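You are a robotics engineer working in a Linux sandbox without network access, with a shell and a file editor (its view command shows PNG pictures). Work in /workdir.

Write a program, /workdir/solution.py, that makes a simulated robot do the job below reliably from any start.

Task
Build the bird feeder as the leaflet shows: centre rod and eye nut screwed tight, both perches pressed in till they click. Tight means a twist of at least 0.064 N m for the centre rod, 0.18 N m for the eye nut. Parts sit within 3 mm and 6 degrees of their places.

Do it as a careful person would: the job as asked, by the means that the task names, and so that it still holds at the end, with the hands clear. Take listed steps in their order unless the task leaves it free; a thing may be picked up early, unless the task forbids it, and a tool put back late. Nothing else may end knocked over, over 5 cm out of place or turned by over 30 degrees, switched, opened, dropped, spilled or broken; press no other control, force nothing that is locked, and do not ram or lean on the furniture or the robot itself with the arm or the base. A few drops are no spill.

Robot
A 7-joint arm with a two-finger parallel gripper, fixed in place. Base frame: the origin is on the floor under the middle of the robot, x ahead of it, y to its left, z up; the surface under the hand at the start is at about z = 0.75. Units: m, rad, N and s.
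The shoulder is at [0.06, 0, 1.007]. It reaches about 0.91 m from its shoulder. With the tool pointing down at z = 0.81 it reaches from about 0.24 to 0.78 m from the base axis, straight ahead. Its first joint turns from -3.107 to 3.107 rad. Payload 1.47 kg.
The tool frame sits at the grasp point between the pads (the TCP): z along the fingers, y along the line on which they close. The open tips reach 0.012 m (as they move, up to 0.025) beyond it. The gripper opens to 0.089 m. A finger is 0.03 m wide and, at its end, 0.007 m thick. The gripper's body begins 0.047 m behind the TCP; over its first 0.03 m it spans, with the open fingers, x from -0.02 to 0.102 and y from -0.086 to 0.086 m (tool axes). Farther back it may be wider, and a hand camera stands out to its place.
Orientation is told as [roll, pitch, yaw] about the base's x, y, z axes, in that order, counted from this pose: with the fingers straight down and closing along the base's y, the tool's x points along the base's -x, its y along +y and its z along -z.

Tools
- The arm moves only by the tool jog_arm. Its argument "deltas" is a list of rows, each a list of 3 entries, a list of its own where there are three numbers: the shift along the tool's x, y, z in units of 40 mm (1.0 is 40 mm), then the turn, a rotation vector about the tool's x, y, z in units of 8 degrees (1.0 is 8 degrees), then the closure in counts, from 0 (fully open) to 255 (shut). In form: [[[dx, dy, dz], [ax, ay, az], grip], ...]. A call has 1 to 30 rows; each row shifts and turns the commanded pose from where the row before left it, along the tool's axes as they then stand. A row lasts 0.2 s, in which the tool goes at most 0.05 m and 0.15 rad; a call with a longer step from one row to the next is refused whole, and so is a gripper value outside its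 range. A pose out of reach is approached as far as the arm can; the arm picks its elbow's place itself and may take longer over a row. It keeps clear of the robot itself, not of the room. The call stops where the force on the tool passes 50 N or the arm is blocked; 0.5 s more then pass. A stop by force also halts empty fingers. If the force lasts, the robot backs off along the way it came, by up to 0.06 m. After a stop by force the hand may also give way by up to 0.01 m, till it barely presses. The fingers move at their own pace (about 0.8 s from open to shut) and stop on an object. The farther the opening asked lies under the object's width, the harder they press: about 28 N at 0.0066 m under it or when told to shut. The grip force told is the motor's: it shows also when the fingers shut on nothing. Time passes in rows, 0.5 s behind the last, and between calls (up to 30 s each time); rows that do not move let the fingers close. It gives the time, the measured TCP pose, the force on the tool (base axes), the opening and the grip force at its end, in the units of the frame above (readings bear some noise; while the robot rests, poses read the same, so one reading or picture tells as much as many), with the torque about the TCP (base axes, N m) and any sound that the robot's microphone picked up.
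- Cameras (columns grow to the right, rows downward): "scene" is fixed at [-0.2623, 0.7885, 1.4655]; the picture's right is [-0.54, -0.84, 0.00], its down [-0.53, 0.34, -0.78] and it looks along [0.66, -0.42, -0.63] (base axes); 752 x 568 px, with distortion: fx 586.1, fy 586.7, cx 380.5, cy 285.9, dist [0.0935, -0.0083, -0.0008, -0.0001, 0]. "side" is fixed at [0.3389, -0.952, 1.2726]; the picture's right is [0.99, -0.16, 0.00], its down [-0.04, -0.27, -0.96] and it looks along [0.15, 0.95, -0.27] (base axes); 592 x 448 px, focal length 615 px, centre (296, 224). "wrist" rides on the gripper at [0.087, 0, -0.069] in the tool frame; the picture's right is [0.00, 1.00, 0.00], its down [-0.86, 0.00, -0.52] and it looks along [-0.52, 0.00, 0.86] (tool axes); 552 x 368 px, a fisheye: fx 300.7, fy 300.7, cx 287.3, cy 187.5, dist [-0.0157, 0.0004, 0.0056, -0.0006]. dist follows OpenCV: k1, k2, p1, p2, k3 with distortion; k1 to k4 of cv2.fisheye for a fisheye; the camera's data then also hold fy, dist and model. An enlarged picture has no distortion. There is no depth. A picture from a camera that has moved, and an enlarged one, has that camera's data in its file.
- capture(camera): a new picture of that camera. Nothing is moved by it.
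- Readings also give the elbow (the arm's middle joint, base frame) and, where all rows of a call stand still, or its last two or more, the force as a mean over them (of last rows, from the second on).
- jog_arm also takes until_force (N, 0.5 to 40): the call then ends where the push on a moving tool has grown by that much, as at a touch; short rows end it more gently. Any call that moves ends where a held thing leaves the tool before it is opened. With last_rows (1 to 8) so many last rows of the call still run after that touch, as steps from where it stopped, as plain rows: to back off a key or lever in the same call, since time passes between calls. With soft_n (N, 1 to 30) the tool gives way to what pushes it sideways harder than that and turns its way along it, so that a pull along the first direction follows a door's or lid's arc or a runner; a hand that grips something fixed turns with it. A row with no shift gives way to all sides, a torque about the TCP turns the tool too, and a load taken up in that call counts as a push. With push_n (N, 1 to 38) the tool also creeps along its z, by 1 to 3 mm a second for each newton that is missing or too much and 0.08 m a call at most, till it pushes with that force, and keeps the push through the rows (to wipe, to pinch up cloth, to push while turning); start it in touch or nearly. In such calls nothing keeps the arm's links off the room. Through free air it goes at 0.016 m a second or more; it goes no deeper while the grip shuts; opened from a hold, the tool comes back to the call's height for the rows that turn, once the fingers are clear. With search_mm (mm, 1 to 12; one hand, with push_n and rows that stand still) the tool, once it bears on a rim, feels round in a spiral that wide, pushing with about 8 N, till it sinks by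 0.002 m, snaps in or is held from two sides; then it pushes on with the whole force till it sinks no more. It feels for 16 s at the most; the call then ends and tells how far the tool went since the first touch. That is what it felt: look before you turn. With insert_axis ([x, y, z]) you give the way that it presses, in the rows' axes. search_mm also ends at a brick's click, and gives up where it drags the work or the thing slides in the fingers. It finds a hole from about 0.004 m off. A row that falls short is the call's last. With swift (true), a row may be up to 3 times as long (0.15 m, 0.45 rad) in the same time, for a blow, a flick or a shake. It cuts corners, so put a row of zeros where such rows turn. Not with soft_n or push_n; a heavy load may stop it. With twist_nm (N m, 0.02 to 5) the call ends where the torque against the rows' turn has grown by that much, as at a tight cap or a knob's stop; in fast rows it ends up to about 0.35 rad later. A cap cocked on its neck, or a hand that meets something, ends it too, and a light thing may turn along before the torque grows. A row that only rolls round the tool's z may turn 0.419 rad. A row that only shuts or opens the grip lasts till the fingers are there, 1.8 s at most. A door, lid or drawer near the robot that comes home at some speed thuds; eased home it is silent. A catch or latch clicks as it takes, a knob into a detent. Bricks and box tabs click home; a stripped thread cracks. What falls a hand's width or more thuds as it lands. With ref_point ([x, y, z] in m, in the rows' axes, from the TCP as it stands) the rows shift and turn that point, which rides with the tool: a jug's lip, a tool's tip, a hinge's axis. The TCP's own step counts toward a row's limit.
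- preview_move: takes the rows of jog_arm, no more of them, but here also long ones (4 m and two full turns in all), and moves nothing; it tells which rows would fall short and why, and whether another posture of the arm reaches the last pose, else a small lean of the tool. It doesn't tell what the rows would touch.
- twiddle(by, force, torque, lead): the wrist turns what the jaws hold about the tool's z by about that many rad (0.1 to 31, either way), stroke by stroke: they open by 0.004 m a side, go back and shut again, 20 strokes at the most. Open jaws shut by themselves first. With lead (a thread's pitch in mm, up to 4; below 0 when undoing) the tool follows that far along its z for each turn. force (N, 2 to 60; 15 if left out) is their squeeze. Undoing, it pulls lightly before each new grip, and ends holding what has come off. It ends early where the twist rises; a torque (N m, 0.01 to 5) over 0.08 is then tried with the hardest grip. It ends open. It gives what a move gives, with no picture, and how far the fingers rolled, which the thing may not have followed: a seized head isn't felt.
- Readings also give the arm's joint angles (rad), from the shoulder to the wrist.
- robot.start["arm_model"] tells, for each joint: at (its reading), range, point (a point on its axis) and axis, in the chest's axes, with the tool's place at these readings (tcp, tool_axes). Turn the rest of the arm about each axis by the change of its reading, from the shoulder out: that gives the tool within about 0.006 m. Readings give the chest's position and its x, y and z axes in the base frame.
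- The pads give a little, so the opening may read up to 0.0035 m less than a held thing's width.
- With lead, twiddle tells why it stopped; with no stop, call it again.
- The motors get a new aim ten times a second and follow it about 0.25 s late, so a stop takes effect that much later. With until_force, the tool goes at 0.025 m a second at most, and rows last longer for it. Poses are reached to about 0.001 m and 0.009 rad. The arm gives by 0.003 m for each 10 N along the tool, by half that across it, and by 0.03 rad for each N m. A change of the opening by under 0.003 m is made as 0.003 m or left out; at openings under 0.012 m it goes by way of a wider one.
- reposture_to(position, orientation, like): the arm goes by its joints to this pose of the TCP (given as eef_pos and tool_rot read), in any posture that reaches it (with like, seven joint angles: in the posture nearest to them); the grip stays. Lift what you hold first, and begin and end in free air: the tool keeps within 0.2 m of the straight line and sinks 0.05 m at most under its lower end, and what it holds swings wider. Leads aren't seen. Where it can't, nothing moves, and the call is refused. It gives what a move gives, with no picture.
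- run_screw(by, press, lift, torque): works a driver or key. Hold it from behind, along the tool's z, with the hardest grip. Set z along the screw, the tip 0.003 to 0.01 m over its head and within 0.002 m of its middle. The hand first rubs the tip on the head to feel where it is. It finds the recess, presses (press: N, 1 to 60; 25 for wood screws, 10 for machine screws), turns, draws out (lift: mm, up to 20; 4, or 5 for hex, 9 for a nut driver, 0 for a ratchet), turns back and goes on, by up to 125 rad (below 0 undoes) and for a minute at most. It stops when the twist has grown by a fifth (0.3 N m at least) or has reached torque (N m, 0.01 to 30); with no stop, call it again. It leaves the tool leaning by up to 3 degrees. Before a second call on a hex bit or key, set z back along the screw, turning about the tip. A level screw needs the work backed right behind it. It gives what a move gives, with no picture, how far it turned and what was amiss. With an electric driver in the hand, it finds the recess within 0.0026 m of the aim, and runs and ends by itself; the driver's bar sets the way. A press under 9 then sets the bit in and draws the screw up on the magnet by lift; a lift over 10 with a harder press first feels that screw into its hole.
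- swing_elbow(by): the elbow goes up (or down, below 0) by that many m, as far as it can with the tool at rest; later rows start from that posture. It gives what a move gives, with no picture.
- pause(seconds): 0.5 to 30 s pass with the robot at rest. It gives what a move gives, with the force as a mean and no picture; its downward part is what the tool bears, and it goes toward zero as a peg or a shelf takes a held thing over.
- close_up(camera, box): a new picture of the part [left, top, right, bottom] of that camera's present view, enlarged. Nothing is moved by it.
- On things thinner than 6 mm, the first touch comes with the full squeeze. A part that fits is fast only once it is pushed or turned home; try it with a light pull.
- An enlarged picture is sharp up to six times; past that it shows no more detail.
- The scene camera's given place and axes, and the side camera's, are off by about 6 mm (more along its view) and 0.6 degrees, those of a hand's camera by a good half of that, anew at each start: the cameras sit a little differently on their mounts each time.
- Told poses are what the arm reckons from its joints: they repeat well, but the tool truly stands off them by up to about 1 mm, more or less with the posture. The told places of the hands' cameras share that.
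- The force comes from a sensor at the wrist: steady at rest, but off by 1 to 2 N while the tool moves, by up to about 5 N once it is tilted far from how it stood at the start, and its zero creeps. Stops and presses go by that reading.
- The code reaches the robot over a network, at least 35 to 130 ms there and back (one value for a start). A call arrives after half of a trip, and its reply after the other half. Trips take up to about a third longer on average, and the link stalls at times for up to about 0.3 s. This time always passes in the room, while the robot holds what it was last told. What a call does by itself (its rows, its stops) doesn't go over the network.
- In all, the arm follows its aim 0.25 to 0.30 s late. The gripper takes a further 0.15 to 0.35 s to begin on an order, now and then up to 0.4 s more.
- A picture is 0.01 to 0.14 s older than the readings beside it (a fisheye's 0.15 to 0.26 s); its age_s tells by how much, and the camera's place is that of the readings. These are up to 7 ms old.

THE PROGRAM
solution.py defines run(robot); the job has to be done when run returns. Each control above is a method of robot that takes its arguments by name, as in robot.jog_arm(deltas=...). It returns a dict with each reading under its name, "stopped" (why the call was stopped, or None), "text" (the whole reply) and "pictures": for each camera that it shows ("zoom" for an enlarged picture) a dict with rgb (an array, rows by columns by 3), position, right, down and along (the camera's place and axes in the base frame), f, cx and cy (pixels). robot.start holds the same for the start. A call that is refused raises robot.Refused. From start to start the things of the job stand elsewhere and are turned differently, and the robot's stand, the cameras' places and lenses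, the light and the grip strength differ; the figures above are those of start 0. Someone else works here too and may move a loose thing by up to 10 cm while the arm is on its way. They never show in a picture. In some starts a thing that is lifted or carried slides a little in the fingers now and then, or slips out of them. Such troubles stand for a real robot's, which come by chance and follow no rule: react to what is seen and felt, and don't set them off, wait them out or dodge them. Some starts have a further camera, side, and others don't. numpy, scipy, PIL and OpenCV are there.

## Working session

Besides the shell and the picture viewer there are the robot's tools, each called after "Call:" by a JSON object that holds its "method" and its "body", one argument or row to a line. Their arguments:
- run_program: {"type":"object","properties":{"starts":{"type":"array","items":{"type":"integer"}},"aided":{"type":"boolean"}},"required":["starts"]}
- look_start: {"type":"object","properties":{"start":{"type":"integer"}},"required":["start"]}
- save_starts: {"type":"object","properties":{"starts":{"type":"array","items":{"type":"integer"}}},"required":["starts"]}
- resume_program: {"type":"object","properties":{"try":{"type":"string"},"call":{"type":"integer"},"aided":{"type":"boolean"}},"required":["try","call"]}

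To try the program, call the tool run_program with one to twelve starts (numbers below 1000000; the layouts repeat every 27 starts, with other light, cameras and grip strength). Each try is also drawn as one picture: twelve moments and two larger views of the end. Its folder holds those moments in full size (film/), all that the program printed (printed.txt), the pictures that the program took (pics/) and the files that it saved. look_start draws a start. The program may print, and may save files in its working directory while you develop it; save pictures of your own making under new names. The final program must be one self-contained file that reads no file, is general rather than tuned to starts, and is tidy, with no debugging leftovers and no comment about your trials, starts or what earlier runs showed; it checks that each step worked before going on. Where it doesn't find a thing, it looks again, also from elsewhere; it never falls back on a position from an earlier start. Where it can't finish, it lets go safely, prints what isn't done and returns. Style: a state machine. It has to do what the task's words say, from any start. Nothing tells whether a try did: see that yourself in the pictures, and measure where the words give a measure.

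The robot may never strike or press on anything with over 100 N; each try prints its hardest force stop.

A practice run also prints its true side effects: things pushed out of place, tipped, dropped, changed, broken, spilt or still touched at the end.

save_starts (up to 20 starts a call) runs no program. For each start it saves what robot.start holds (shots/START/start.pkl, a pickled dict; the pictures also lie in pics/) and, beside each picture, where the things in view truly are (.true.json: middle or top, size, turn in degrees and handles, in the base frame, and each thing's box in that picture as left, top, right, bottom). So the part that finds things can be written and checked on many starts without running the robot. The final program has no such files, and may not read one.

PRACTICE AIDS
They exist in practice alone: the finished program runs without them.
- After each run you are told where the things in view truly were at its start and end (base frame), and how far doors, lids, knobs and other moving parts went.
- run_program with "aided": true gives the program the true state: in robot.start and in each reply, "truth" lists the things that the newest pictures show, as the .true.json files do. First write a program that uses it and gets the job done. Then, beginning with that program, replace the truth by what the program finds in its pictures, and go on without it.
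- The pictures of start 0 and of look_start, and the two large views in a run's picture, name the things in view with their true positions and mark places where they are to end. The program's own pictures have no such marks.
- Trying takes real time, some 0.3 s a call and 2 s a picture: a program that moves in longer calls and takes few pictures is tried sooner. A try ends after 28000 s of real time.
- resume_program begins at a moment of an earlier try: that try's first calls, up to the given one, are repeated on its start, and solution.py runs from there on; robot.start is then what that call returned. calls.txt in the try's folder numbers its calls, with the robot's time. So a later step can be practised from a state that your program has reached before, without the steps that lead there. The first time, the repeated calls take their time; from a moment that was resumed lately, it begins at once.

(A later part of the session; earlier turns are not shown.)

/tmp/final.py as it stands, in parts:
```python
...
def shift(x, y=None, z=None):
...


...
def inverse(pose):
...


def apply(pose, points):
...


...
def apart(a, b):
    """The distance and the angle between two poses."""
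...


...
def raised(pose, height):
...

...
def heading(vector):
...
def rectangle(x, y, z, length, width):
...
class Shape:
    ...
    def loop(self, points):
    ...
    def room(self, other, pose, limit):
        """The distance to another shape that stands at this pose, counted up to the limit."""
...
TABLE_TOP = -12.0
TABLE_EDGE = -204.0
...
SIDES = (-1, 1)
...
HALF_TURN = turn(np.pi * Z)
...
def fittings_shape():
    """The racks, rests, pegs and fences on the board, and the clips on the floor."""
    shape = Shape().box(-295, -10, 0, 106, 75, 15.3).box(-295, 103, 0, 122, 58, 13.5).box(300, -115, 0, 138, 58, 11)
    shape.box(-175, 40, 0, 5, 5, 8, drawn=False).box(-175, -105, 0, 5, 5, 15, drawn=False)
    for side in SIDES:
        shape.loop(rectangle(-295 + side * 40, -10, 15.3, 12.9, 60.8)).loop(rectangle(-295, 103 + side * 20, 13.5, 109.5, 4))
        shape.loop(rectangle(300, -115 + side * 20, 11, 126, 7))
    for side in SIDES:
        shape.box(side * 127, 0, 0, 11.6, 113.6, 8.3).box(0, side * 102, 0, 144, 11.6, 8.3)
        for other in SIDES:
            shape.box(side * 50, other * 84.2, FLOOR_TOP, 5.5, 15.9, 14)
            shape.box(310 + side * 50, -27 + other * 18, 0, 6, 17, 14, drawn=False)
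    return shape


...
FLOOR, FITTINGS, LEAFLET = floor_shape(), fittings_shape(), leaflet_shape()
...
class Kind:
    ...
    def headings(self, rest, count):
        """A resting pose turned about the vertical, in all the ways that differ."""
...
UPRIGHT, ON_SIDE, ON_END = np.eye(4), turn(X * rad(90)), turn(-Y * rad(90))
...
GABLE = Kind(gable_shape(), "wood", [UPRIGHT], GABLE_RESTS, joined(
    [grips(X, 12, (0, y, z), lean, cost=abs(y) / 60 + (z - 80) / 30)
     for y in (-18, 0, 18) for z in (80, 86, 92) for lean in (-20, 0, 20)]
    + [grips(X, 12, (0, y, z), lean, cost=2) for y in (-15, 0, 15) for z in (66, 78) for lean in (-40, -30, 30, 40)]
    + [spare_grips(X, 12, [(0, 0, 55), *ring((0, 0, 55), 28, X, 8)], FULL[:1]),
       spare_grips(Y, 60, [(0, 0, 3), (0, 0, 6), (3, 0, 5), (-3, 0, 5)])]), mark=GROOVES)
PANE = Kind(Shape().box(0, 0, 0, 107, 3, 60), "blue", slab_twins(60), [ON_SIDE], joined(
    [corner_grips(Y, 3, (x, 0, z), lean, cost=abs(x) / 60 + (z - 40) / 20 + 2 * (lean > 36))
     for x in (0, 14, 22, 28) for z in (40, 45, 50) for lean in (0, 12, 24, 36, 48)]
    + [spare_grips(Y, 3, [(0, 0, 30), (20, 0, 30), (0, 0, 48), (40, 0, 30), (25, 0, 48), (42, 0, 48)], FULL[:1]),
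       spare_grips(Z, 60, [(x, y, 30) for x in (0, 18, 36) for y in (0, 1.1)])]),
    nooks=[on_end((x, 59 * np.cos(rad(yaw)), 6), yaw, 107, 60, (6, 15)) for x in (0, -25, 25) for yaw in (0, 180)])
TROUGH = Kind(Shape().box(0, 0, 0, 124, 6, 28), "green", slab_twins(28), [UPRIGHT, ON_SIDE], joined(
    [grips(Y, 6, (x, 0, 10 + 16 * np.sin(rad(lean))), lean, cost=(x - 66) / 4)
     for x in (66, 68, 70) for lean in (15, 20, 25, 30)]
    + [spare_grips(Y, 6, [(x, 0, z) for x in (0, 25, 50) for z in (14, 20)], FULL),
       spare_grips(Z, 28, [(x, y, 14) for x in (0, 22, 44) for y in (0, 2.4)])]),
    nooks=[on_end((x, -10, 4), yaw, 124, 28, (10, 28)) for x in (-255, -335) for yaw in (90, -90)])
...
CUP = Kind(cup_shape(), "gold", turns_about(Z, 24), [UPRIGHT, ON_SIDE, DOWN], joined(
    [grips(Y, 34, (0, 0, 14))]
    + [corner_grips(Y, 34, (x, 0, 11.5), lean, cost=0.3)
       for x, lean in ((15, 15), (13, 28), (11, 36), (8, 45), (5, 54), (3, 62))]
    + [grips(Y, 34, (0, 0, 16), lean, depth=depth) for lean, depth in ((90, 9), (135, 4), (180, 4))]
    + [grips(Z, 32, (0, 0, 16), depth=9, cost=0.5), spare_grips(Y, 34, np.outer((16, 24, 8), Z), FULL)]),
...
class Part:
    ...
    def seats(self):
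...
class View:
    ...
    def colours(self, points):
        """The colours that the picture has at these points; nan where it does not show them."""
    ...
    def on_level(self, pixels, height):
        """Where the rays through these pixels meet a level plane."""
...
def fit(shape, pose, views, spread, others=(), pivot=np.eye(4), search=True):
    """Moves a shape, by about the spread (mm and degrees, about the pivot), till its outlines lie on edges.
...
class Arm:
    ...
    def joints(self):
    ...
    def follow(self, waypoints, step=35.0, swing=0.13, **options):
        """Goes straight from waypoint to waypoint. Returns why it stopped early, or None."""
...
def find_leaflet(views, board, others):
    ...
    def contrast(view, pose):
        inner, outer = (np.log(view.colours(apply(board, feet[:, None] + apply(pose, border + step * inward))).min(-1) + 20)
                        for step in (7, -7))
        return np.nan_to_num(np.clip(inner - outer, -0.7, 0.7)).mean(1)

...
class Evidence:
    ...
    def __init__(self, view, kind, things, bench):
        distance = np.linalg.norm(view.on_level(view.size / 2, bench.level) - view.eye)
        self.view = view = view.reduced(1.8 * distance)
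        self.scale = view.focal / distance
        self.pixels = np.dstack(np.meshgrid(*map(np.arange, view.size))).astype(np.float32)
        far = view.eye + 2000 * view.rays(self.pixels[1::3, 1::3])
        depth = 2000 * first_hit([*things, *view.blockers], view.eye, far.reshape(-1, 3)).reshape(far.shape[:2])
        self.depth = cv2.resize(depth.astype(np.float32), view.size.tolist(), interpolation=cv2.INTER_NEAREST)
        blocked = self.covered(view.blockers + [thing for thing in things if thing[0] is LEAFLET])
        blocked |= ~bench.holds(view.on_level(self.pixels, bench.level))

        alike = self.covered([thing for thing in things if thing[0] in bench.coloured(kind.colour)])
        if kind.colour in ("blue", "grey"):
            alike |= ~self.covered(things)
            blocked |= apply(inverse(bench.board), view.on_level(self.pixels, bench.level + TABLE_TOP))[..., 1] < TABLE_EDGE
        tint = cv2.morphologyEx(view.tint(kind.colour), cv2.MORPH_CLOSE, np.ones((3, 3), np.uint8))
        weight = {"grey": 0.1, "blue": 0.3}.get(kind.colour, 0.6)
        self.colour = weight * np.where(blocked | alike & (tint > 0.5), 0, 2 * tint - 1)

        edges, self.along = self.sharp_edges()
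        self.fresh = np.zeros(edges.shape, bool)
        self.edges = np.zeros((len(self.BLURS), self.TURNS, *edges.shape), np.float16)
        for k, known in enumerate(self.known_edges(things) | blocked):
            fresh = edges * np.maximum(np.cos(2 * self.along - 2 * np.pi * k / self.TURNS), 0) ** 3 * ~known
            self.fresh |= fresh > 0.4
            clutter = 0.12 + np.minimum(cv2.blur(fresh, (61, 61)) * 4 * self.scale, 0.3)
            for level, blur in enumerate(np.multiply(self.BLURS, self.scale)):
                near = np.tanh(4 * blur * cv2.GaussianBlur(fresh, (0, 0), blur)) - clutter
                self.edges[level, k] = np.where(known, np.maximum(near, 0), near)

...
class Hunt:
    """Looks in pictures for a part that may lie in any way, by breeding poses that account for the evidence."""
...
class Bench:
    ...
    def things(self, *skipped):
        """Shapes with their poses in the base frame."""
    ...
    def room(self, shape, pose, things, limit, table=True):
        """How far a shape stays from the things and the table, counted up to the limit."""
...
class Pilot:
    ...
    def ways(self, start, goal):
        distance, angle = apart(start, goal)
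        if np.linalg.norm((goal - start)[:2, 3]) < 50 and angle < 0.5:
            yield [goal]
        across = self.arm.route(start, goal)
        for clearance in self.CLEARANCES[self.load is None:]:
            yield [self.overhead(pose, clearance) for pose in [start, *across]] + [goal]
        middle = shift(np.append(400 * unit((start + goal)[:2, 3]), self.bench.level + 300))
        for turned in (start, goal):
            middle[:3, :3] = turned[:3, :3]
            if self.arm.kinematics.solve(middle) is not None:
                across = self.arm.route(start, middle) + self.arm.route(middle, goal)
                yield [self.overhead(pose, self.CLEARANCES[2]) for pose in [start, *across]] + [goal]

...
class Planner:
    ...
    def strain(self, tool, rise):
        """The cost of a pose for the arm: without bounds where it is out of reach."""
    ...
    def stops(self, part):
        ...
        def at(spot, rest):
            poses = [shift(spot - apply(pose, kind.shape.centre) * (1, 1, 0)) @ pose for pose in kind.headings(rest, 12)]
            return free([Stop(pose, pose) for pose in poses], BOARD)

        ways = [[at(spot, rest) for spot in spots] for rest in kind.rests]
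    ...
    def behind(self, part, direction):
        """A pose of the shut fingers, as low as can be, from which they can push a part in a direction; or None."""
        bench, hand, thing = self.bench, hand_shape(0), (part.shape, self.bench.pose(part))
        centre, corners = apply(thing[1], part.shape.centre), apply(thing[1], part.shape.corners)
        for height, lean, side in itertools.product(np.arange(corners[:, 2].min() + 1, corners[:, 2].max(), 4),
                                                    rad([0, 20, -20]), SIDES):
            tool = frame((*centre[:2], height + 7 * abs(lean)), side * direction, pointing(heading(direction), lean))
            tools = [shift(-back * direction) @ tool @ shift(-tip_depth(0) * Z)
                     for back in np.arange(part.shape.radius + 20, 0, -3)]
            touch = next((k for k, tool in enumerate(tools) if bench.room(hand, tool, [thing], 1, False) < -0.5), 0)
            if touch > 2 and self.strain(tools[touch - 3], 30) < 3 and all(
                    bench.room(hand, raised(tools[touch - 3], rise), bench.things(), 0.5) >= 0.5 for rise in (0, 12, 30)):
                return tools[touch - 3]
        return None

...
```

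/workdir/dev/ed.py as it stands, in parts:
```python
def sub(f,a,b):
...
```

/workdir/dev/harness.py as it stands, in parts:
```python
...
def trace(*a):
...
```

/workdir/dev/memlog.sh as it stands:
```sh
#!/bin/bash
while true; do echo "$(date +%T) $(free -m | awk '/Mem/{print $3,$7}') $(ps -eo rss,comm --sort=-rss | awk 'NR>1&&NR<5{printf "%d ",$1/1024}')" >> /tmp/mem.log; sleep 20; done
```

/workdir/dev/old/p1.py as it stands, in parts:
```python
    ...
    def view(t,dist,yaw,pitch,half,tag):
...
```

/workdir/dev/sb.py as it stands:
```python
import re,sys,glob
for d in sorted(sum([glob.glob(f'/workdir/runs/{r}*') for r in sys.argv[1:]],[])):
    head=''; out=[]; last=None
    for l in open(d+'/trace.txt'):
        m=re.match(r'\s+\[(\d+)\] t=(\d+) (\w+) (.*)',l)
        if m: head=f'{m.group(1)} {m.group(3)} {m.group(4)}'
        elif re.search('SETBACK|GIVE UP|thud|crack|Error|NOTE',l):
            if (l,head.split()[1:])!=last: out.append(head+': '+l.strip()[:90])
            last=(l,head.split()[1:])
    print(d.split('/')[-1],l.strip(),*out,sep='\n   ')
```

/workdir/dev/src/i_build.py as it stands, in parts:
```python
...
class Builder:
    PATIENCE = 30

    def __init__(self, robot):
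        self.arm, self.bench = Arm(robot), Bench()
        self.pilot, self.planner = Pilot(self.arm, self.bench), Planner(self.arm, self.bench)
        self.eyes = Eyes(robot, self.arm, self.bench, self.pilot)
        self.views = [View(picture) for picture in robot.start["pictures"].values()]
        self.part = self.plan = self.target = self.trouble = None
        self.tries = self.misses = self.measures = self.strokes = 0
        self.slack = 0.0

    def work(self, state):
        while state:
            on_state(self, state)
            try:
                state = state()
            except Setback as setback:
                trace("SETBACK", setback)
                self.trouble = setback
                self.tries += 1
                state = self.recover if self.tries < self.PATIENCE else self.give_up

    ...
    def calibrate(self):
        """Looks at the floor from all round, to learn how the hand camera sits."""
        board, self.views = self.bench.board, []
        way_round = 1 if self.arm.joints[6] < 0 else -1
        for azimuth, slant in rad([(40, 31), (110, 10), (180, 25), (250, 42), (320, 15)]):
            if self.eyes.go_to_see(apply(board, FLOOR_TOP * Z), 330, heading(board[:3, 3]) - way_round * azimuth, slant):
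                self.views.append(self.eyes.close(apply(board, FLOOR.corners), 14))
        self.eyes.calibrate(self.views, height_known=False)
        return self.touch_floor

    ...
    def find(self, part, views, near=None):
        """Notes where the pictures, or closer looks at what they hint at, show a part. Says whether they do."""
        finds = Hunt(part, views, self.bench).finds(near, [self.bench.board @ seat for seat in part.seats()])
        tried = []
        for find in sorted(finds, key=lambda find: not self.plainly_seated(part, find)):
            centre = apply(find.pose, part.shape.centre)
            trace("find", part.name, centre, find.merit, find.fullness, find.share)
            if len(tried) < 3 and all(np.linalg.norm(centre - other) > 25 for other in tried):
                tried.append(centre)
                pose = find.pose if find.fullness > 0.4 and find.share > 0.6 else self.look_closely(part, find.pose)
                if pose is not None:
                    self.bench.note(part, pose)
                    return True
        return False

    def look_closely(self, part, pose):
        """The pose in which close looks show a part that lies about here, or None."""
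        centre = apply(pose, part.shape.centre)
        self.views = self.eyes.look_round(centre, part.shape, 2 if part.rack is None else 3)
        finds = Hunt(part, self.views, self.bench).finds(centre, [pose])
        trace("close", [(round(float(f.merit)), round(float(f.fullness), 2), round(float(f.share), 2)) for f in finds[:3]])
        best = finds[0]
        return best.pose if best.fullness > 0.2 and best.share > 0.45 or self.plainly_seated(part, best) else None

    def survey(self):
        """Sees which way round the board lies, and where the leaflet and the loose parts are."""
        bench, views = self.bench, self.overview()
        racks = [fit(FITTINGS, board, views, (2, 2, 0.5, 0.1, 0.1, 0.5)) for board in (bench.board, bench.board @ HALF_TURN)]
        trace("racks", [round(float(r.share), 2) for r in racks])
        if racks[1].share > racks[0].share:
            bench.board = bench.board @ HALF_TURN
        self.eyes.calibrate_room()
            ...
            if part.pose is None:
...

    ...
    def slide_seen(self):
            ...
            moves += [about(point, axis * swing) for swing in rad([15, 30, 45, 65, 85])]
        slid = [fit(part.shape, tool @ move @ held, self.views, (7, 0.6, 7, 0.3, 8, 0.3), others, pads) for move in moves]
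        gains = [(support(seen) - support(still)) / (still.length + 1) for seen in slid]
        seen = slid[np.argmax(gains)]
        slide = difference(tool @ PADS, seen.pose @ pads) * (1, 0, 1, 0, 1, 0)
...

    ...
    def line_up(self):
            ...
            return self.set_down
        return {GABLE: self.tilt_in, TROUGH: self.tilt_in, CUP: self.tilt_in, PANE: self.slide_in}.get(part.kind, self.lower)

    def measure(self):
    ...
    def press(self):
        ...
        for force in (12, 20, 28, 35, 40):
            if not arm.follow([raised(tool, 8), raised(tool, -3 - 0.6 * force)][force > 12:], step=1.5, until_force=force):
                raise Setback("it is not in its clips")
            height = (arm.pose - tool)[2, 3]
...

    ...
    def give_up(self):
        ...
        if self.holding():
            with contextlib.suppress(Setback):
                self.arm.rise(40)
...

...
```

```bash
cd /workdir/dev; cat > e.py <<'E'
from ed import *
sub('src/b_shapes.py','''        shape.loop(rectangle(-295 + side * 40, -10, 15.3, 12.9, 60.8)).loop(rectangle(-295, 103 + side * 20, 13.5, 109.5, 4))
        shape.loop(rectangle(300, -115 + side * 20, 11, 126, 7))
    for side in SIDES:
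''','''        shape.loop(rectangle(-295 + side * 40, -10, 15.3, 12.9, 60.8))
        shape.loop(rectangle(-295, 103 + side * 20, 13.5, 109.5, 4))
        shape.loop(rectangle(300, -115 + side * 20, 11, 126, 7))
''')
sub('src/e_find.py','''        inner, outer = (np.log(view.colours(apply(board, feet[:, None] + apply(pose, border + step * inward))).min(-1) + 20)
                        for step in (7, -7))
''','''        sides = [apply(board, feet[:, None] + apply(pose, border + step * inward)) for step in (7, -7)]
        inner, outer = (np.log(view.colours(points).min(-1) + 20) for points in sides)
''')
sub('src/e_find.py','''            blocked |= apply(inverse(bench.board), view.on_level(self.pixels, bench.level + TABLE_TOP))[..., 1] < TABLE_EDGE
''','''            on_table = apply(inverse(bench.board), view.on_level(self.pixels, bench.level + TABLE_TOP))
            blocked |= on_table[..., 1] < TABLE_EDGE
''')
sub('src/h_plan.py','''            poses = [shift(spot - apply(pose, kind.shape.centre) * (1, 1, 0)) @ pose for pose in kind.headings(rest, 12)]
''','''            poses = [shift(spot - apply(pose, kind.shape.centre) * (1, 1, 0)) @ pose
                     for pose in kind.headings(rest, 12)]
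''')
sub('src/h_plan.py','''            if touch > 2 and self.strain(tools[touch - 3], 30) < 3 and all(
                    bench.room(hand, raised(tools[touch - 3], rise), bench.things(), 0.5) >= 0.5 for rise in (0, 12, 30)):
                return tools[touch - 3]
''','''            tool = tools[touch - 3]
            if touch > 2 and self.strain(tool, 30) < 3 and all(
                    bench.room(hand, raised(tool, rise), bench.things(), 0.5) >= 0.5 for rise in (0, 12, 30)):
                return tool
''')
sub('src/i_build.py','''        way_round = 1 if self.arm.joints[6] < 0 else -1
''','''        ahead, way_round = heading(board[:3, 3]), 1 if self.arm.joints[6] < 0 else -1
''')
sub('src/i_build.py','330, heading(board[:3, 3]) - way_round','330, ahead - way_round')
sub('src/i_build.py','''        racks = [fit(FITTINGS, board, views, (2, 2, 0.5, 0.1, 0.1, 0.5)) for board in (bench.board, bench.board @ HALF_TURN)]
''','''        racks = [fit(FITTINGS, bench.board @ way, views, (2, 2, 0.5, 0.1, 0.1, 0.5)) for way in (UPRIGHT, HALF_TURN)]
''')
sub('src/i_build.py','''        slid = [fit(part.shape, tool @ move @ held, self.views, (7, 0.6, 7, 0.3, 8, 0.3), others, pads) for move in moves]
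''','''        slid = [fit(part.shape, tool @ move @ held, self.views, (7, 0.6, 7, 0.3, 8, 0.3), others, pads)
                for move in moves]
''')
sub('src/i_build.py','''        return {GABLE: self.tilt_in, TROUGH: self.tilt_in, CUP: self.tilt_in, PANE: self.slide_in}.get(part.kind, self.lower)
''','''        if part.kind in (GABLE, TROUGH, CUP):
            return self.tilt_in
        return self.slide_in if part.kind is PANE else self.lower
''')
sub('src/i_build.py','''            if not arm.follow([raised(tool, 8), raised(tool, -3 - 0.6 * force)][force > 12:], step=1.5, until_force=force):
''','''            way = [raised(tool, 8), raised(tool, -3 - 0.6 * force)]
            if not arm.follow(way[force > 12:], step=1.5, until_force=force):
''')
sub('src/f_world.py','''        distance, angle = apart(start, goal)
        if np.linalg.norm((goal - start)[:2, 3]) < 50 and angle < 0.5:
''','''        if np.linalg.norm((goal - start)[:2, 3]) < 50 and apart(start, goal)[1] < 0.5:
''')
sub('src/i_build.py','''    PATIENCE = 30

''','''    PATIENCE = 30
    TROUBLES = (Setback, ValueError, IndexError)

''')
sub('src/i_build.py','''            except Setback as setback:
                trace("SETBACK", setback)
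                self.trouble = setback
''','''            except self.TROUBLES as trouble:
                trace("SETBACK", trouble if isinstance(trouble, Setback) else traceback.format_exc()[-900:])
                self.trouble = trouble
''')
s=open('src/i_build.py').read().replace('contextlib.suppress(Setback)','contextlib.suppress(*self.TROUBLES)'); open('src/i_build.py','w').write(s)
sub('src/i_build.py','''        finds = Hunt(part, self.views, self.bench).finds(centre, [pose])
        trace("close"''','''        if not self.views:
            return None
        finds = Hunt(part, self.views, self.bench).finds(centre, [pose])
        trace("close"''')
sub('src/i_build.py','''        finds = Hunt(part, views, self.bench).finds(near, [self.bench.board @ seat for seat in part.seats()])
        tried = []
''','''        seats, tried = [self.bench.board @ seat for seat in part.seats()], []
        finds = Hunt(part, views, self.bench).finds(near, seats) if views else []
''')
E
PYTHONPATH=. python e.py; ./strip.py /tmp/final.py; sed -n 1,120p src/c_vision.py
```

```text
leftover 489         likeness = max(np.trace(place[:3, :3].T @ pose[:3, :3] @ twin[:3, :3]) for twin in self.twins)
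undefined set()
2572 lines
# ----------------------------------------------------------------------------------------------
# Fitting shapes to pictures
# ----------------------------------------------------------------------------------------------
class View:
    """A picture without distortion, the pose of its camera, and the things that block its sight."""

    def __init__(self, picture, correction=np.eye(4), blockers=()):
        self.rgb, self.focal, self.centre = picture["rgb"], picture["f"], np.array([picture["cx"], picture["cy"]])
        if "dist" in picture:
            self.straighten(picture)
        self.told = frame(np.array(picture["position"]) * 1000, picture["down"], picture["along"])
        self.pose = self.told @ correction
        self.blockers = list(blockers)
        self.size = np.array(self.rgb.shape[1::-1])
        self.smooth = cv2.GaussianBlur(self.rgb.astype(np.float32), (0, 0), 0.8)
        self.tones = np.log(self.smooth + 25)

    def straighten(self, picture):
        fisheye = picture.get("model") == "fisheye"
        size = np.array(self.rgb.shape[1::-1])
        lens = np.array([[self.focal, 0, self.centre[0]], [0, picture["fy"], self.centre[1]], [0, 0, 1]])
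        if fisheye:
            self.centre, rest = self.focal * np.tan(np.array([self.centre, size - self.centre]) / self.focal)
            size = (self.centre + rest).astype(int)
        flat = np.array([[self.focal, 0, self.centre[0]], [0, self.focal, self.centre[1]], [0, 0, 1]])
        maps = (cv2.fisheye if fisheye else cv2).initUndistortRectifyMap(
            lens, np.array(picture["dist"], float), np.eye(3), flat, size.tolist(), cv2.CV_32FC1)
        self.rgb = cv2.remap(self.rgb, *maps, cv2.INTER_LINEAR, borderMode=cv2.BORDER_REPLICATE)

    @property
    def eye(self):
        return self.pose[:3, 3]

    def project(self, points):
        local = apply(inverse(self.pose), points)
        return local[..., :2] / np.maximum(local[..., 2:], 1.0) * self.focal + self.centre

    def shows(self, pixels, margin=0):
        return ((pixels >= margin) & (pixels <= self.size - 1 - margin)).all(-1)

    def colours(self, points):
        """The colours that the picture has at these points; nan where it does not show them."""
        pixels = self.project(points)
        columns, rows = np.moveaxis(np.clip(pixels.round(), 0, self.size - 1).astype(int), -1, 0)
        return np.where(self.shows(pixels)[..., None], self.smooth[rows, columns], np.nan)

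    def rays(self, pixels):
        flat = (np.asarray(pixels, float) - self.centre) / self.focal
        return np.concatenate([flat, np.ones_like(flat[..., :1])], -1) @ self.pose[:3, :3].T

    def on_level(self, pixels, height):
        """Where the rays through these pixels meet a level plane."""
        rays = self.rays(pixels)
        return self.eye + rays * ((height - self.eye[2]) / np.minimum(rays[..., 2:], -1e-3))

    def sees(self, points, others):
        return first_hit([*self.blockers, *others], self.eye, points, 0.3) == 1

    def silhouette(self, shape, pose):
        mask = np.zeros(self.rgb.shape[:2], np.uint8)
        place = inverse(self.pose) @ pose
        for solid in shape.solids:
            corners = apply(place, solid.corners)
            corners = corners[corners[:, 2] > 8]
            if len(corners) > 2:
                pixels = np.clip(corners[:, :2] / corners[:, 2:] * self.focal + self.centre, -8000, 8000)
                cv2.fillConvexPoly(mask, cv2.convexHull((4 * pixels).round().astype(np.int32)), 1, shift=2)
        return mask

    def tint(self, colour):
        """How much each pixel has of a colour, from 0 to 1."""
        red, green, blue = np.moveaxis(np.log(self.smooth + 6), -1, 0)
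        warm, yellow = red - green, green - blue
        margins = {"wood": [warm + yellow - 0.55, 2 * (warm - 0.14), 0.6 * warm + 0.45 - yellow],
                   "gold": [yellow - 0.6 * warm - 0.45, warm + 0.12],
                   "green": [yellow - warm - 0.55, -warm - 0.2],
                   "blue": [2 * (0.15 - yellow), -2 * warm],
                   "grey": [3 * (0.1 - np.abs(warm)), 3 * (0.12 - np.abs(yellow))]}[colour]
        return np.clip(0.5 + np.min(margins, axis=0) / 0.2, 0, 1)

    def reduced(self, focal):
        """The same view with no longer a focal length than this."""
        scale = min(1.0, focal / self.focal)
        rgb = cv2.resize(self.rgb, None, fx=scale, fy=scale, interpolation=cv2.INTER_AREA)
        cx, cy = (self.centre + 0.5) * scale - 0.5
        return View({"rgb": rgb, "f": self.focal * scale, "cx": cx, "cy": cy, "position": self.eye / 1000,
                     "down": self.pose[:3, 1], "along": self.pose[:3, 2]}, blockers=self.blockers)


Sighting = collections.namedtuple("Sighting", "pose share length")


def support(sighting):
    """By how much of its outline a sighting has found more edges than chance would give."""
    return (sighting.share - 0.35) * sighting.length


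def nudged(pose, six, pivot):
    """A pose after a small motion that is told in the axes of a pivot, which rides with it."""
    return pose @ pivot @ motion(six) @ inverse(pivot)


class Probes:
    """Short scans across the visible outlines of a shape, and the edges that they meet."""

    SPACING = 7.0
    FAINT = 0.018

    def __init__(self, shape, pose, view, others, span, pivot=np.eye(4)):
        self.span = span
        eye = apply(inverse(pose), view.eye)
        lines = shape.outline(eye)
        ends = view.project(apply(pose, lines))
        index, share = along_lines(np.linalg.norm(ends[:, 1] - ends[:, 0], axis=1) / self.SPACING)
        points = lines[index, 0] * (1 - share) + lines[index, 1] * share
        pixels = view.project(apply(pose, points))
        keep = view.shows(pixels, 3)
        if keep.any():
            keep[keep] = (shape.entry(eye, points[keep], -0.25) == 1) & view.sees(apply(pose, points[keep]), others)
        self.points, self.pixels, index = points[keep], pixels[keep], index[keep]
```

```bash
cd /workdir/dev; ./mk.py --resume 027_start21:282:recover --stop "part=='second pane'"; grep -n "^ *28[0-3]" /workdir/runs/027_start21/calls.txt | cut -c1-150
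```

```text
['/workdir/runs/027_start21/ck_0282_recover.bin']
280:280 492.2 s close_up
281:281 496.3 s jog_arm
282:282 497.5 s jog_arm
283:283 499.2 s jog_arm
```

Call:
{"method": "resume_program", "body": {
  "try": "027_start21",
  "call": 282,
  "aided": true
}}

```text
start 21: the program ran to its end; ended at 558 s after 31 calls; force stops 0; side effects: none; picture: runs/028_start21/film.png
truly, at the start (base frame, m): seed wedge middle [0.067, 0.483, 0.78], turned 76.0 degrees; gable wall middle [0.159, 0.548, 0.82], turned -45.0 degrees; clear pane middle [0.253, 0.585, 0.796], turned -45.0 degrees; trough board middle [0.52, 0.011, 0.78], turned -45.0 degrees; seed cup middle [0.62, 0.22, 0.778], turned 138.0 degrees; gable wall middle [0.216, 0.491, 0.82], turned 135.0 degrees; clear pane middle [0.281, 0.614, 0.796], turned -45.0 degrees; trough board middle [0.548, 0.039, 0.78], turned -45.0 degrees; seed cup middle [0.353, 0.185, 0.778], turned -136.0 degrees; feeder roof middle [0.735, 0.131, 0.79], turned 123.0 degrees; centre rod middle [0.205, 0.368, 0.835], turned -45.0 degrees; perch middle [0.59, 0.067, 0.775], turned -45.0 degrees; perch middle [0.616, 0.093, 0.775], turned -45.0 degrees; eye nut middle [0.194, 0.663, 0.769], turned 106.0 degrees; feeder floor middle [0.403, 0.318, 0.778], turned -45.0 degrees; feeder project board middle [0.4, 0.315, 0.764], turned -45.0 degrees
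truly, at the end (base frame, m): seed wedge middle [0.402, 0.318, 0.786], turned -45.0 degrees; gable wall middle [0.363, 0.358, 0.822], turned -45.0 degrees; clear pane middle [0.426, 0.343, 0.824], turned -45.0 degrees; trough board middle [0.52, 0.011, 0.78], turned -45.0 degrees; seed cup middle [0.62, 0.22, 0.778], turned 138.0 degrees; gable wall middle [0.442, 0.279, 0.822], turned 134.0 degrees; clear pane middle [0.281, 0.614, 0.796], turned -45.0 degrees; trough board middle [0.548, 0.039, 0.78], turned -45.0 degrees; seed cup middle [0.353, 0.185, 0.778], turned -136.0 degrees; feeder roof middle [0.735, 0.131, 0.79], turned 123.0 degrees; centre rod middle [0.402, 0.318, 0.842], turned -45.0 degrees; perch middle [0.59, 0.067, 0.775], turned -45.0 degrees; perch middle [0.616, 0.093, 0.775], turned -45.0 degrees; eye nut middle [0.194, 0.663, 0.769], turned 106.0 degrees; feeder floor middle [0.402, 0.318, 0.778], turned -45.0 degrees; feeder project board middle [0.4, 0.315, 0.764], turned -45.0 degrees
```

```bash
cd /workdir/dev; cut -c1-200 /workdir/runs/028_start21/trace.txt
```

```text
    [282] t=498 recover first pane
    [284] t=501 search first pane
    find first pane [426.72 342.26 823.74] 89.31 0.09 0.88
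    close [(97, 0.08, 0.97), (72, 0.1, 0.63), (48, 0.08, 0.5)]
    [306] t=545 locate first pane
    seen at 0.98 0.98 [ 0.  0.  0.  0. -0.  0.]
    moved [ 0.   -0.28  0.04  0.   -0.    0.01] TRUE [-0.9  1.1  0.4] tilt 1/1
    [313] t=558 choose first pane
    [313] t=558 locate second pane
    end 558.20
```

```bash
cd /workdir/dev; pgrep -fa memlog; pkill -f memlog.sh; ./mk.py; rm -rf /workdir/runs/028* /workdir/runs/026_start{0,3,16,26}; cat > ok.py <<'E'
E
rm ok.py
```

```text
(no output)
```

Call:
{"method": "run_program", "body": {
  "starts": [1084,1086,1087,1088,1090,1091,1092,1093]
}}

```text
start 1084: the program ran to its end; ended at 1434 s after 842 calls; force stops 0; side effects: none; picture: runs/029_start1084/film.png
truly, at the start (base frame, m): seed wedge middle [0.175, 0.488, 0.78], turned -67.0 degrees; gable wall middle [0.23, 0.619, 0.82], turned -45.0 degrees; clear pane middle [0.324, 0.656, 0.796], turned -45.0 degrees; trough board middle [0.59, 0.081, 0.78], turned -45.0 degrees; seed cup middle [0.405, 0.234, 0.778], turned -13.0 degrees; gable wall middle [0.286, 0.562, 0.82], turned 135.0 degrees; clear pane middle [0.352, 0.684, 0.796], turned -45.0 degrees; trough board middle [0.619, 0.11, 0.78], turned -45.0 degrees; seed cup middle [0.593, -0.012, 0.766], turned -43.0 degrees; feeder roof middle [0.805, 0.22, 0.79], turned -114.0 degrees; centre rod middle [0.276, 0.438, 0.835], turned -45.0 degrees; perch middle [0.661, 0.138, 0.775], turned -45.0 degrees; perch middle [0.687, 0.163, 0.775], turned -45.0 degrees; eye nut middle [0.416, 0.622, 0.769], turned -146.0 degrees
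truly, at the end (base frame, m): seed wedge middle [0.473, 0.39, 0.786], turned 135.0 degrees; gable wall middle [0.433, 0.43, 0.822], turned -45.0 degrees; clear pane middle [0.498, 0.414, 0.824], turned 135.0 degrees; trough board middle [0.431, 0.348, 0.782], turned -45.0 degrees; seed cup middle [0.407, 0.457, 0.784], turned -131.0 degrees; gable wall middle [0.513, 0.35, 0.822], turned 135.0 degrees; clear pane middle [0.449, 0.366, 0.824], turned 135.0 degrees; trough board middle [0.515, 0.432, 0.782], turned -45.0 degrees; seed cup middle [0.539, 0.324, 0.784], turned -90.0 degrees; feeder roof middle [0.473, 0.39, 0.872], turned 135.0 degrees; centre rod middle [0.473, 0.39, 0.842], turned -46.0 degrees; perch middle [0.413, 0.33, 0.793], turned -45.0 degrees; perch middle [0.532, 0.449, 0.793], turned -45.0 degrees; eye nut middle [0.473, 0.39, 0.925], turned -105.0 degrees; feeder floor middle [0.473, 0.39, 0.778], turned -45.0 degrees; feeder project board middle [0.47, 0.386, 0.764], turned -45.0 degrees
The bird feeder is built.

start 1086: the program ran to its end; ended at 5109 s after 2212 calls; force stops 0; side effects: none; picture: runs/029_start1086/film.png
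truly, at the start (base frame, m): seed wedge middle [0.011, 0.601, 0.78], turned -2.0 degrees; gable wall middle [0.124, 0.654, 0.82], turned -45.0 degrees; clear pane middle [0.218, 0.692, 0.796], turned -45.0 degrees; trough board middle [0.484, 0.117, 0.78], turned -45.0 degrees; seed cup middle [0.35, 0.251, 0.778], turned 132.0 degrees; gable wall middle [0.18, 0.597, 0.82], turned 135.0 degrees; clear pane middle [0.246, 0.72, 0.796], turned -45.0 degrees; trough board middle [0.513, 0.145, 0.78], turned -45.0 degrees; seed cup middle [0.553, 0.33, 0.778], turned 31.0 degrees; feeder roof middle [0.694, 0.287, 0.79], turned 65.0 degrees; centre rod middle [0.17, 0.474, 0.835], turned -45.0 degrees; perch middle [0.555, 0.173, 0.775], turned -45.0 degrees; perch middle [0.581, 0.199, 0.775], turned -45.0 degrees; eye nut middle [0.285, 0.262, 0.764], turned 93.0 degrees; feeder floor middle [0.368, 0.424, 0.778], turned -45.0 degrees; feeder project board middle [0.364, 0.421, 0.764], turned -45.0 degrees
truly, at the end (base frame, m): seed wedge middle [0.368, 0.425, 0.786], turned -45.0 degrees; gable wall middle [0.329, 0.465, 0.822], turned -45.0 degrees; clear pane middle [0.393, 0.449, 0.824], turned 135.0 degrees; trough board middle [0.484, 0.117, 0.78], turned -45.0 degrees; seed cup middle [0.35, 0.251, 0.778], turned 132.0 degrees; gable wall middle [0.408, 0.385, 0.822], turned 135.0 degrees; clear pane middle [0.334, 0.356, 0.819], turned -135.0 degrees; trough board middle [0.513, 0.145, 0.78], turned -45.0 degrees; seed cup middle [0.553, 0.33, 0.778], turned 31.0 degrees; feeder roof middle [0.694, 0.287, 0.79], turned 65.0 degrees; centre rod middle [0.368, 0.425, 0.842], turned -45.0 degrees; perch middle [0.555, 0.173, 0.775], turned -45.0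 degrees; perch middle [0.581, 0.199, 0.775], turned -45.0 degrees; eye nut middle [0.285, 0.262, 0.764], turned 93.0 degrees
Stopped at the second pane: it is not to be seen.
Not done: second pane, first trough board, second trough board, first seed cup, second seed cup, first perch, second perch, roof, eye nut.

start 1087: the program ran to its end; ended at 1243 s after 843 calls; force stops 0; side effects: none; picture: runs/029_start1087/film.png
truly, at the start (base frame, m): seed wedge middle [0.28, 0.4, 0.78], turned 68.0 degrees; gable wall middle [0.194, 0.513, 0.82], turned -45.0 degrees; clear pane middle [0.289, 0.55, 0.796], turned -45.0 degrees; trough board middle [0.555, -0.025, 0.78], turned -45.0 degrees; seed cup middle [0.61, 0.313, 0.778], turned 93.0 degrees; gable wall middle [0.251, 0.456, 0.82], turned 135.0 degrees; clear pane middle [0.317, 0.578, 0.796], turned -45.0 degrees; trough board middle [0.583, 0.004, 0.78], turned -45.0 degrees; seed cup middle [0.527, 0.388, 0.778], turned 60.0 degrees; feeder roof middle [0.691, 0.153, 0.79], turned -45.0 degrees; centre rod middle [0.24, 0.332, 0.835], turned -45.0 degrees; perch middle [0.626, 0.032, 0.775], turned -45.0 degrees; perch middle [0.651, 0.057, 0.775], turned -45.0 degrees; eye nut middle [0.201, 0.303, 0.769], turned 28.0 degrees; feeder floor middle [0.438, 0.283, 0.778], turned -45.0 degrees; feeder project board middle [0.435, 0.279, 0.764], turned -45.0 degrees
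truly, at the end (base frame, m): seed wedge middle [0.437, 0.283, 0.786], turned -45.0 degrees; gable wall middle [0.397, 0.323, 0.822], turned -45.0 degrees; clear pane middle [0.461, 0.306, 0.824], turned -45.0 degrees; trough board middle [0.395, 0.241, 0.782], turned -45.0 degrees; seed cup middle [0.502, 0.216, 0.784], turned 152.0 degrees; gable wall middle [0.477, 0.243, 0.822], turned 134.0 degrees; clear pane middle [0.413, 0.259, 0.824], turned -45.0 degrees; trough board middle [0.479, 0.324, 0.782], turned -45.0 degrees; seed cup middle [0.371, 0.35, 0.784], turned 149.0 degrees; feeder roof middle [0.437, 0.283, 0.872], turned -45.0 degrees; centre rod middle [0.437, 0.283, 0.842], turned -45.0 degrees; perch middle [0.378, 0.224, 0.793], turned -45.0 degrees; perch middle [0.497, 0.342, 0.793], turned -45.0 degrees; eye nut middle [0.437, 0.283, 0.925], turned -95.0 degrees; feeder floor middle [0.437, 0.283, 0.778], turned -45.0 degrees; feeder project board middle [0.435, 0.279, 0.764], turned -45.0 degrees
The bird feeder is built.

start 1088: the program ran to its end; ended at 1314 s after 853 calls; force stops 0; side effects: none; picture: runs/029_start1088/film.png
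truly, at the start (base frame, m): seed wedge middle [0.209, 0.361, 0.78], turned 143.0 degrees; gable wall middle [0.23, 0.548, 0.82], turned -45.0 degrees; clear pane middle [0.324, 0.585, 0.796], turned -45.0 degrees; trough board middle [0.59, 0.011, 0.78], turned -45.0 degrees; seed cup middle [0.458, 0.127, 0.778], turned 57.0 degrees; gable wall middle [0.286, 0.491, 0.82], turned 135.0 degrees; clear pane middle [0.352, 0.614, 0.796], turned -45.0 degrees; trough board middle [0.619, 0.039, 0.78], turned -45.0 degrees; seed cup middle [0.585, 0.426, 0.778], turned -20.0 degrees; feeder roof middle [0.726, 0.189, 0.79], turned -45.0 degrees; centre rod middle [0.276, 0.368, 0.835], turned -45.0 degrees; perch middle [0.661, 0.067, 0.775], turned -45.0 degrees; perch middle [0.687, 0.093, 0.775], turned -45.0 degrees; eye nut middle [0.411, 0.507, 0.769], turned 19.0 degrees
truly, at the end (base frame, m): seed wedge middle [0.475, 0.318, 0.786], turned 135.0 degrees; gable wall middle [0.435, 0.358, 0.822], turned -45.0 degrees; clear pane middle [0.499, 0.343, 0.824], turned -45.0 degrees; trough board middle [0.433, 0.276, 0.782], turned 135.0 degrees; seed cup middle [0.408, 0.384, 0.784], turned -56.0 degrees; gable wall middle [0.514, 0.278, 0.822], turned 135.0 degrees; clear pane middle [0.451, 0.294, 0.824], turned -45.0 degrees; trough board middle [0.517, 0.36, 0.782], turned 135.0 degrees; seed cup middle [0.541, 0.252, 0.784], turned -180.0 degrees; feeder roof middle [0.475, 0.318, 0.872], turned -45.0 degrees; centre rod middle [0.475, 0.318, 0.842], turned 76.0 degrees; perch middle [0.416, 0.259, 0.793], turned -45.0 degrees; perch middle [0.534, 0.377, 0.793], turned -45.0 degrees; eye nut middle [0.475, 0.318, 0.925], turned 74.0 degrees; feeder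 floor middle [0.475, 0.318, 0.778], turned -45.0 degrees; feeder project board middle [0.47, 0.315, 0.764], turned -45.0 degrees
The bird feeder is built.

start 1090: the program ran to its end; ended at 1400 s after 907 calls; force stops 0; side effects: none; picture: runs/029_start1090/film.png
truly, at the start (base frame, m): seed wedge middle [0.282, 0.22, 0.78], turned -102.0 degrees; gable wall middle [0.159, 0.548, 0.82], turned -45.0 degrees; clear pane middle [0.253, 0.585, 0.796], turned -45.0 degrees; trough board middle [0.52, 0.011, 0.78], turned -45.0 degrees; seed cup middle [0.577, 0.334, 0.778], turned 99.0 degrees; gable wall middle [0.216, 0.491, 0.82], turned 135.0 degrees; clear pane middle [0.281, 0.614, 0.796], turned -45.0 degrees; trough board middle [0.548, 0.039, 0.78], turned -45.0 degrees; seed cup middle [0.394, 0.104, 0.778], turned 4.0 degrees; feeder roof middle [0.655, 0.189, 0.79], turned -45.0 degrees; centre rod middle [0.205, 0.368, 0.835], turned -45.0 degrees; perch middle [0.59, 0.067, 0.775], turned -45.0 degrees; perch middle [0.616, 0.093, 0.775], turned -45.0 degrees; eye nut middle [0.232, 0.425, 0.769], turned 28.0 degrees; feeder floor middle [0.403, 0.318, 0.778], turned -45.0 degrees; feeder project board middle [0.4, 0.315, 0.764], turned -45.0 degrees
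truly, at the end (base frame, m): seed wedge middle [0.403, 0.318, 0.786], turned 134.0 degrees; gable wall middle [0.364, 0.359, 0.822], turned -46.0 degrees; clear pane middle [0.427, 0.342, 0.824], turned -46.0 degrees; trough board middle [0.361, 0.277, 0.782], turned 134.0 degrees; seed cup middle [0.469, 0.251, 0.784], turned 101.0 degrees; gable wall middle [0.442, 0.278, 0.822], turned 134.0 degrees; clear pane middle [0.38, 0.295, 0.824], turned -46.0 degrees; trough board middle [0.445, 0.36, 0.782], turned 134.0 degrees; seed cup middle [0.337, 0.386, 0.784], turned -114.0 degrees; feeder roof middle [0.403, 0.319, 0.872], turned -46.0 degrees; centre rod middle [0.403, 0.318, 0.842], turned -46.0 degrees; perch middle [0.343, 0.26, 0.793], turned -46.0 degrees; perch middle [0.463, 0.377, 0.793], turned -46.0 degrees; eye nut middle [0.403, 0.318, 0.925], turned 152.0 degrees; feeder floor middle [0.403, 0.318, 0.778], turned -46.0 degrees; feeder project board middle [0.4, 0.315, 0.764], turned -45.0 degrees
The bird feeder is built.

start 1091: the program ran to its end; ended at 1760 s after 1109 calls; force stops 0; side effects: none; picture: runs/029_start1091/film.png
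truly, at the start (base frame, m): seed wedge middle [0.069, 0.426, 0.78], turned 96.0 degrees; gable wall middle [0.159, 0.548, 0.82], turned -45.0 degrees; clear pane middle [0.253, 0.585, 0.796], turned -45.0 degrees; trough board middle [0.52, 0.011, 0.78], turned -45.0 degrees; seed cup middle [0.432, 0.003, 0.766], turned -42.0 degrees; gable wall middle [0.216, 0.491, 0.82], turned 135.0 degrees; clear pane middle [0.281, 0.614, 0.796], turned -45.0 degrees; trough board middle [0.548, 0.039, 0.78], turned -45.0 degrees; seed cup middle [0.602, -0.046, 0.778], turned 155.0 degrees; feeder roof middle [0.725, 0.159, 0.786], turned -43.0 degrees; centre rod middle [0.205, 0.368, 0.835], turned -45.0 degrees; perch middle [0.59, 0.067, 0.775], turned -45.0 degrees; perch middle [0.616, 0.093, 0.775], turned -45.0 degrees; eye nut middle [0.258, 0.45, 0.769], turned 60.0 degrees; feeder floor middle [0.403, 0.318, 0.778], turned -45.0 degrees; feeder project board middle [0.4, 0.315, 0.764], turned -45.0 degrees
truly, at the end (base frame, m): seed wedge middle [0.403, 0.318, 0.786], turned -45.0 degrees; gable wall middle [0.363, 0.357, 0.822], turned -45.0 degrees; clear pane middle [0.427, 0.342, 0.824], turned -45.0 degrees; trough board middle [0.361, 0.276, 0.782], turned 135.0 degrees; seed cup middle [0.469, 0.252, 0.784], turned 131.0 degrees; gable wall middle [0.443, 0.279, 0.822], turned 135.0 degrees; clear pane middle [0.378, 0.294, 0.824], turned -45.0 degrees; trough board middle [0.444, 0.36, 0.782], turned 135.0 degrees; seed cup middle [0.336, 0.383, 0.784], turned -22.0 degrees; feeder roof middle [0.403, 0.317, 0.872], turned 135.0 degrees; centre rod middle [0.403, 0.318, 0.842], turned -45.0 degrees; perch middle [0.343, 0.258, 0.793], turned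 -45.0 degrees; perch middle [0.462, 0.377, 0.793], turned -45.0 degrees; eye nut middle [0.403, 0.318, 0.925], turned -98.0 degrees; feeder floor middle [0.403, 0.318, 0.778], turned -45.0 degrees; feeder project board middle [0.4, 0.315, 0.764], turned -45.0 degrees
The bird feeder is built.

start 1092: the program ran to its end; ended at 1323 s after 816 calls; force stops 0; side effects: none; picture: runs/029_start1092/film.png
truly, at the start (base frame, m): seed wedge middle [0.322, 0.261, 0.78], turned 61.0 degrees; gable wall middle [0.45, 0.275, 0.82], turned -90.0 degrees; clear pane middle [0.543, 0.235, 0.796], turned -90.0 degrees; trough board middle [0.325, -0.36, 0.78], turned -90.0 degrees; seed cup middle [0.365, -0.222, 0.778], turned -143.0 degrees; gable wall middle [0.45, 0.195, 0.82], turned 90.0 degrees; clear pane middle [0.583, 0.235, 0.796], turned -90.0 degrees; trough board middle [0.365, -0.36, 0.78], turned -90.0 degrees; seed cup middle [0.321, 0.001, 0.778], turned -1.0 degrees; feeder roof middle [0.593, -0.376, 0.784], turned -101.0 degrees; centre rod middle [0.355, 0.115, 0.835], turned -90.0 degrees; perch middle [0.415, -0.37, 0.775], turned -90.0 degrees; perch middle [0.451, -0.37, 0.775], turned -90.0 degrees; eye nut middle [0.592, -0.166, 0.769], turned 10.0 degrees; feeder floor middle [0.46, -0.06, 0.778], turned -90.0 degrees; feeder project board middle [0.455, -0.06, 0.764], turned -90.0 degrees
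truly, at the end (base frame, m): seed wedge middle [0.46, -0.06, 0.786], turned -91.0 degrees; gable wall middle [0.461, -0.004, 0.822], turned -91.0 degrees; clear pane middle [0.494, -0.06, 0.824], turned -91.0 degrees; trough board middle [0.401, -0.059, 0.782], turned -91.0 degrees; seed cup middle [0.461, 0.034, 0.784], turned -159.0 degrees; gable wall middle [0.459, -0.116, 0.822], turned 89.0 degrees; clear pane middle [0.426, -0.059, 0.824], turned -91.0 degrees; trough board middle [0.519, -0.061, 0.782], turned -91.0 degrees; seed cup middle [0.459, -0.154, 0.784], turned -68.0 degrees; feeder roof middle [0.46, -0.059, 0.872], turned -91.0 degrees; centre rod middle [0.46, -0.06, 0.842], turned -91.0 degrees; perch middle [0.376, -0.059, 0.793], turned -91.0 degrees; perch middle [0.544, -0.061, 0.793], turned 89.0 degrees; eye nut middle [0.46, -0.06, 0.925], turned 30.0 degrees; feeder floor middle [0.46, -0.06, 0.778], turned -91.0 degrees; feeder project board middle [0.455, -0.06, 0.764], turned -90.0 degrees
The bird feeder is built.

start 1093: the program ran to its end; ended at 1511 s after 963 calls; force stops 0; side effects: none; picture: runs/029_start1093/film.png
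truly, at the start (base frame, m): seed wedge middle [0.066, 0.476, 0.78], turned 149.0 degrees; gable wall middle [0.088, 0.619, 0.82], turned -45.0 degrees; clear pane middle [0.182, 0.656, 0.796], turned -45.0 degrees; trough board middle [0.449, 0.081, 0.78], turned -45.0 degrees; seed cup middle [0.282, 0.213, 0.778], turned -141.0 degrees; gable wall middle [0.145, 0.562, 0.82], turned 135.0 degrees; clear pane middle [0.211, 0.684, 0.796], turned -45.0 degrees; trough board middle [0.477, 0.11, 0.78], turned -45.0 degrees; seed cup middle [0.477, 0.445, 0.778], turned -42.0 degrees; feeder roof middle [0.663, 0.204, 0.787], turned -140.0 degrees; centre rod middle [0.134, 0.438, 0.835], turned -45.0 degrees; perch middle [0.52, 0.138, 0.775], turned -45.0 degrees; perch middle [0.545, 0.163, 0.775], turned -45.0 degrees; eye nut middle [0.286, 0.677, 0.765], turned 146.0 degrees; feeder floor middle [0.332, 0.389, 0.778], turned -45.0 degrees; feeder project board middle [0.329, 0.385, 0.764], turned -45.0 degrees
truly, at the end (base frame, m): seed wedge middle [0.332, 0.389, 0.786], turned -45.0 degrees; gable wall middle [0.292, 0.429, 0.822], turned -46.0 degrees; clear pane middle [0.356, 0.412, 0.824], turned -45.0 degrees; trough board middle [0.289, 0.347, 0.782], turned 135.0 degrees; seed cup middle [0.266, 0.456, 0.784], turned 90.0 degrees; gable wall middle [0.371, 0.349, 0.822], turned 135.0 degrees; clear pane middle [0.308, 0.365, 0.824], turned -45.0 degrees; trough board middle [0.374, 0.43, 0.782], turned 135.0 degrees; seed cup middle [0.397, 0.322, 0.784], turned -31.0 degrees; feeder roof middle [0.331, 0.389, 0.872], turned 135.0 degrees; centre rod middle [0.331, 0.389, 0.842], turned -44.0 degrees; perch middle [0.272, 0.33, 0.793],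 turned -45.0 degrees; perch middle [0.391, 0.448, 0.793], turned -45.0 degrees; eye nut middle [0.331, 0.389, 0.925], turned 152.0 degrees; feeder floor middle [0.332, 0.389, 0.778], turned -45.0 degrees; feeder project board middle [0.329, 0.385, 0.764], turned -45.0 degrees
The bird feeder is built.
```

```bash
cd /workdir/dev; python sb.py 029 | cut -c1-150 | head -70
```

```text
029_start1084
   end 1433.40
029_start1086
   end 5108.90
   216 measure first gable wall: NOTE mended True [56.1   0.11  5.56]
   355 carry second pane: heard: thud
   355 carry second pane: SETBACK it slipped out of the fingers
   418 locate second pane: SETBACK it is not where it was
   746 search second pane: SETBACK it is not to be seen
   926 locate second pane: SETBACK it is not where it was
   2049 search second pane: SETBACK it is not to be seen
   2210 give_up second pane: GIVE UP
029_start1087
   end 1242.60
   413 lift second trough board: NOTE put back
   645 locate roof: SETBACK it has moved
029_start1088
   end 1314.10
029_start1090
   end 1400.00
   464 take first seed cup: SETBACK it has moved
   471 locate first seed cup: SETBACK it has moved
029_start1091
   end 1760.20
   506 check first seed cup: SETBACK it does not sit in its place
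   515 locate first seed cup: SETBACK it is not where it was
029_start1092
   end 1323.30
029_start1093
   end 1510.70
   84 tighten centre rod: NOTE not tight yet -0.01 [(0, -1), (0, 0), (0, 0)]
   158 take seed wedge: SETBACK it has moved
   165 locate seed wedge: SETBACK it is not where it was
   340 measure first pane: NOTE mended True [ 0.15 34.33 32.09]
```

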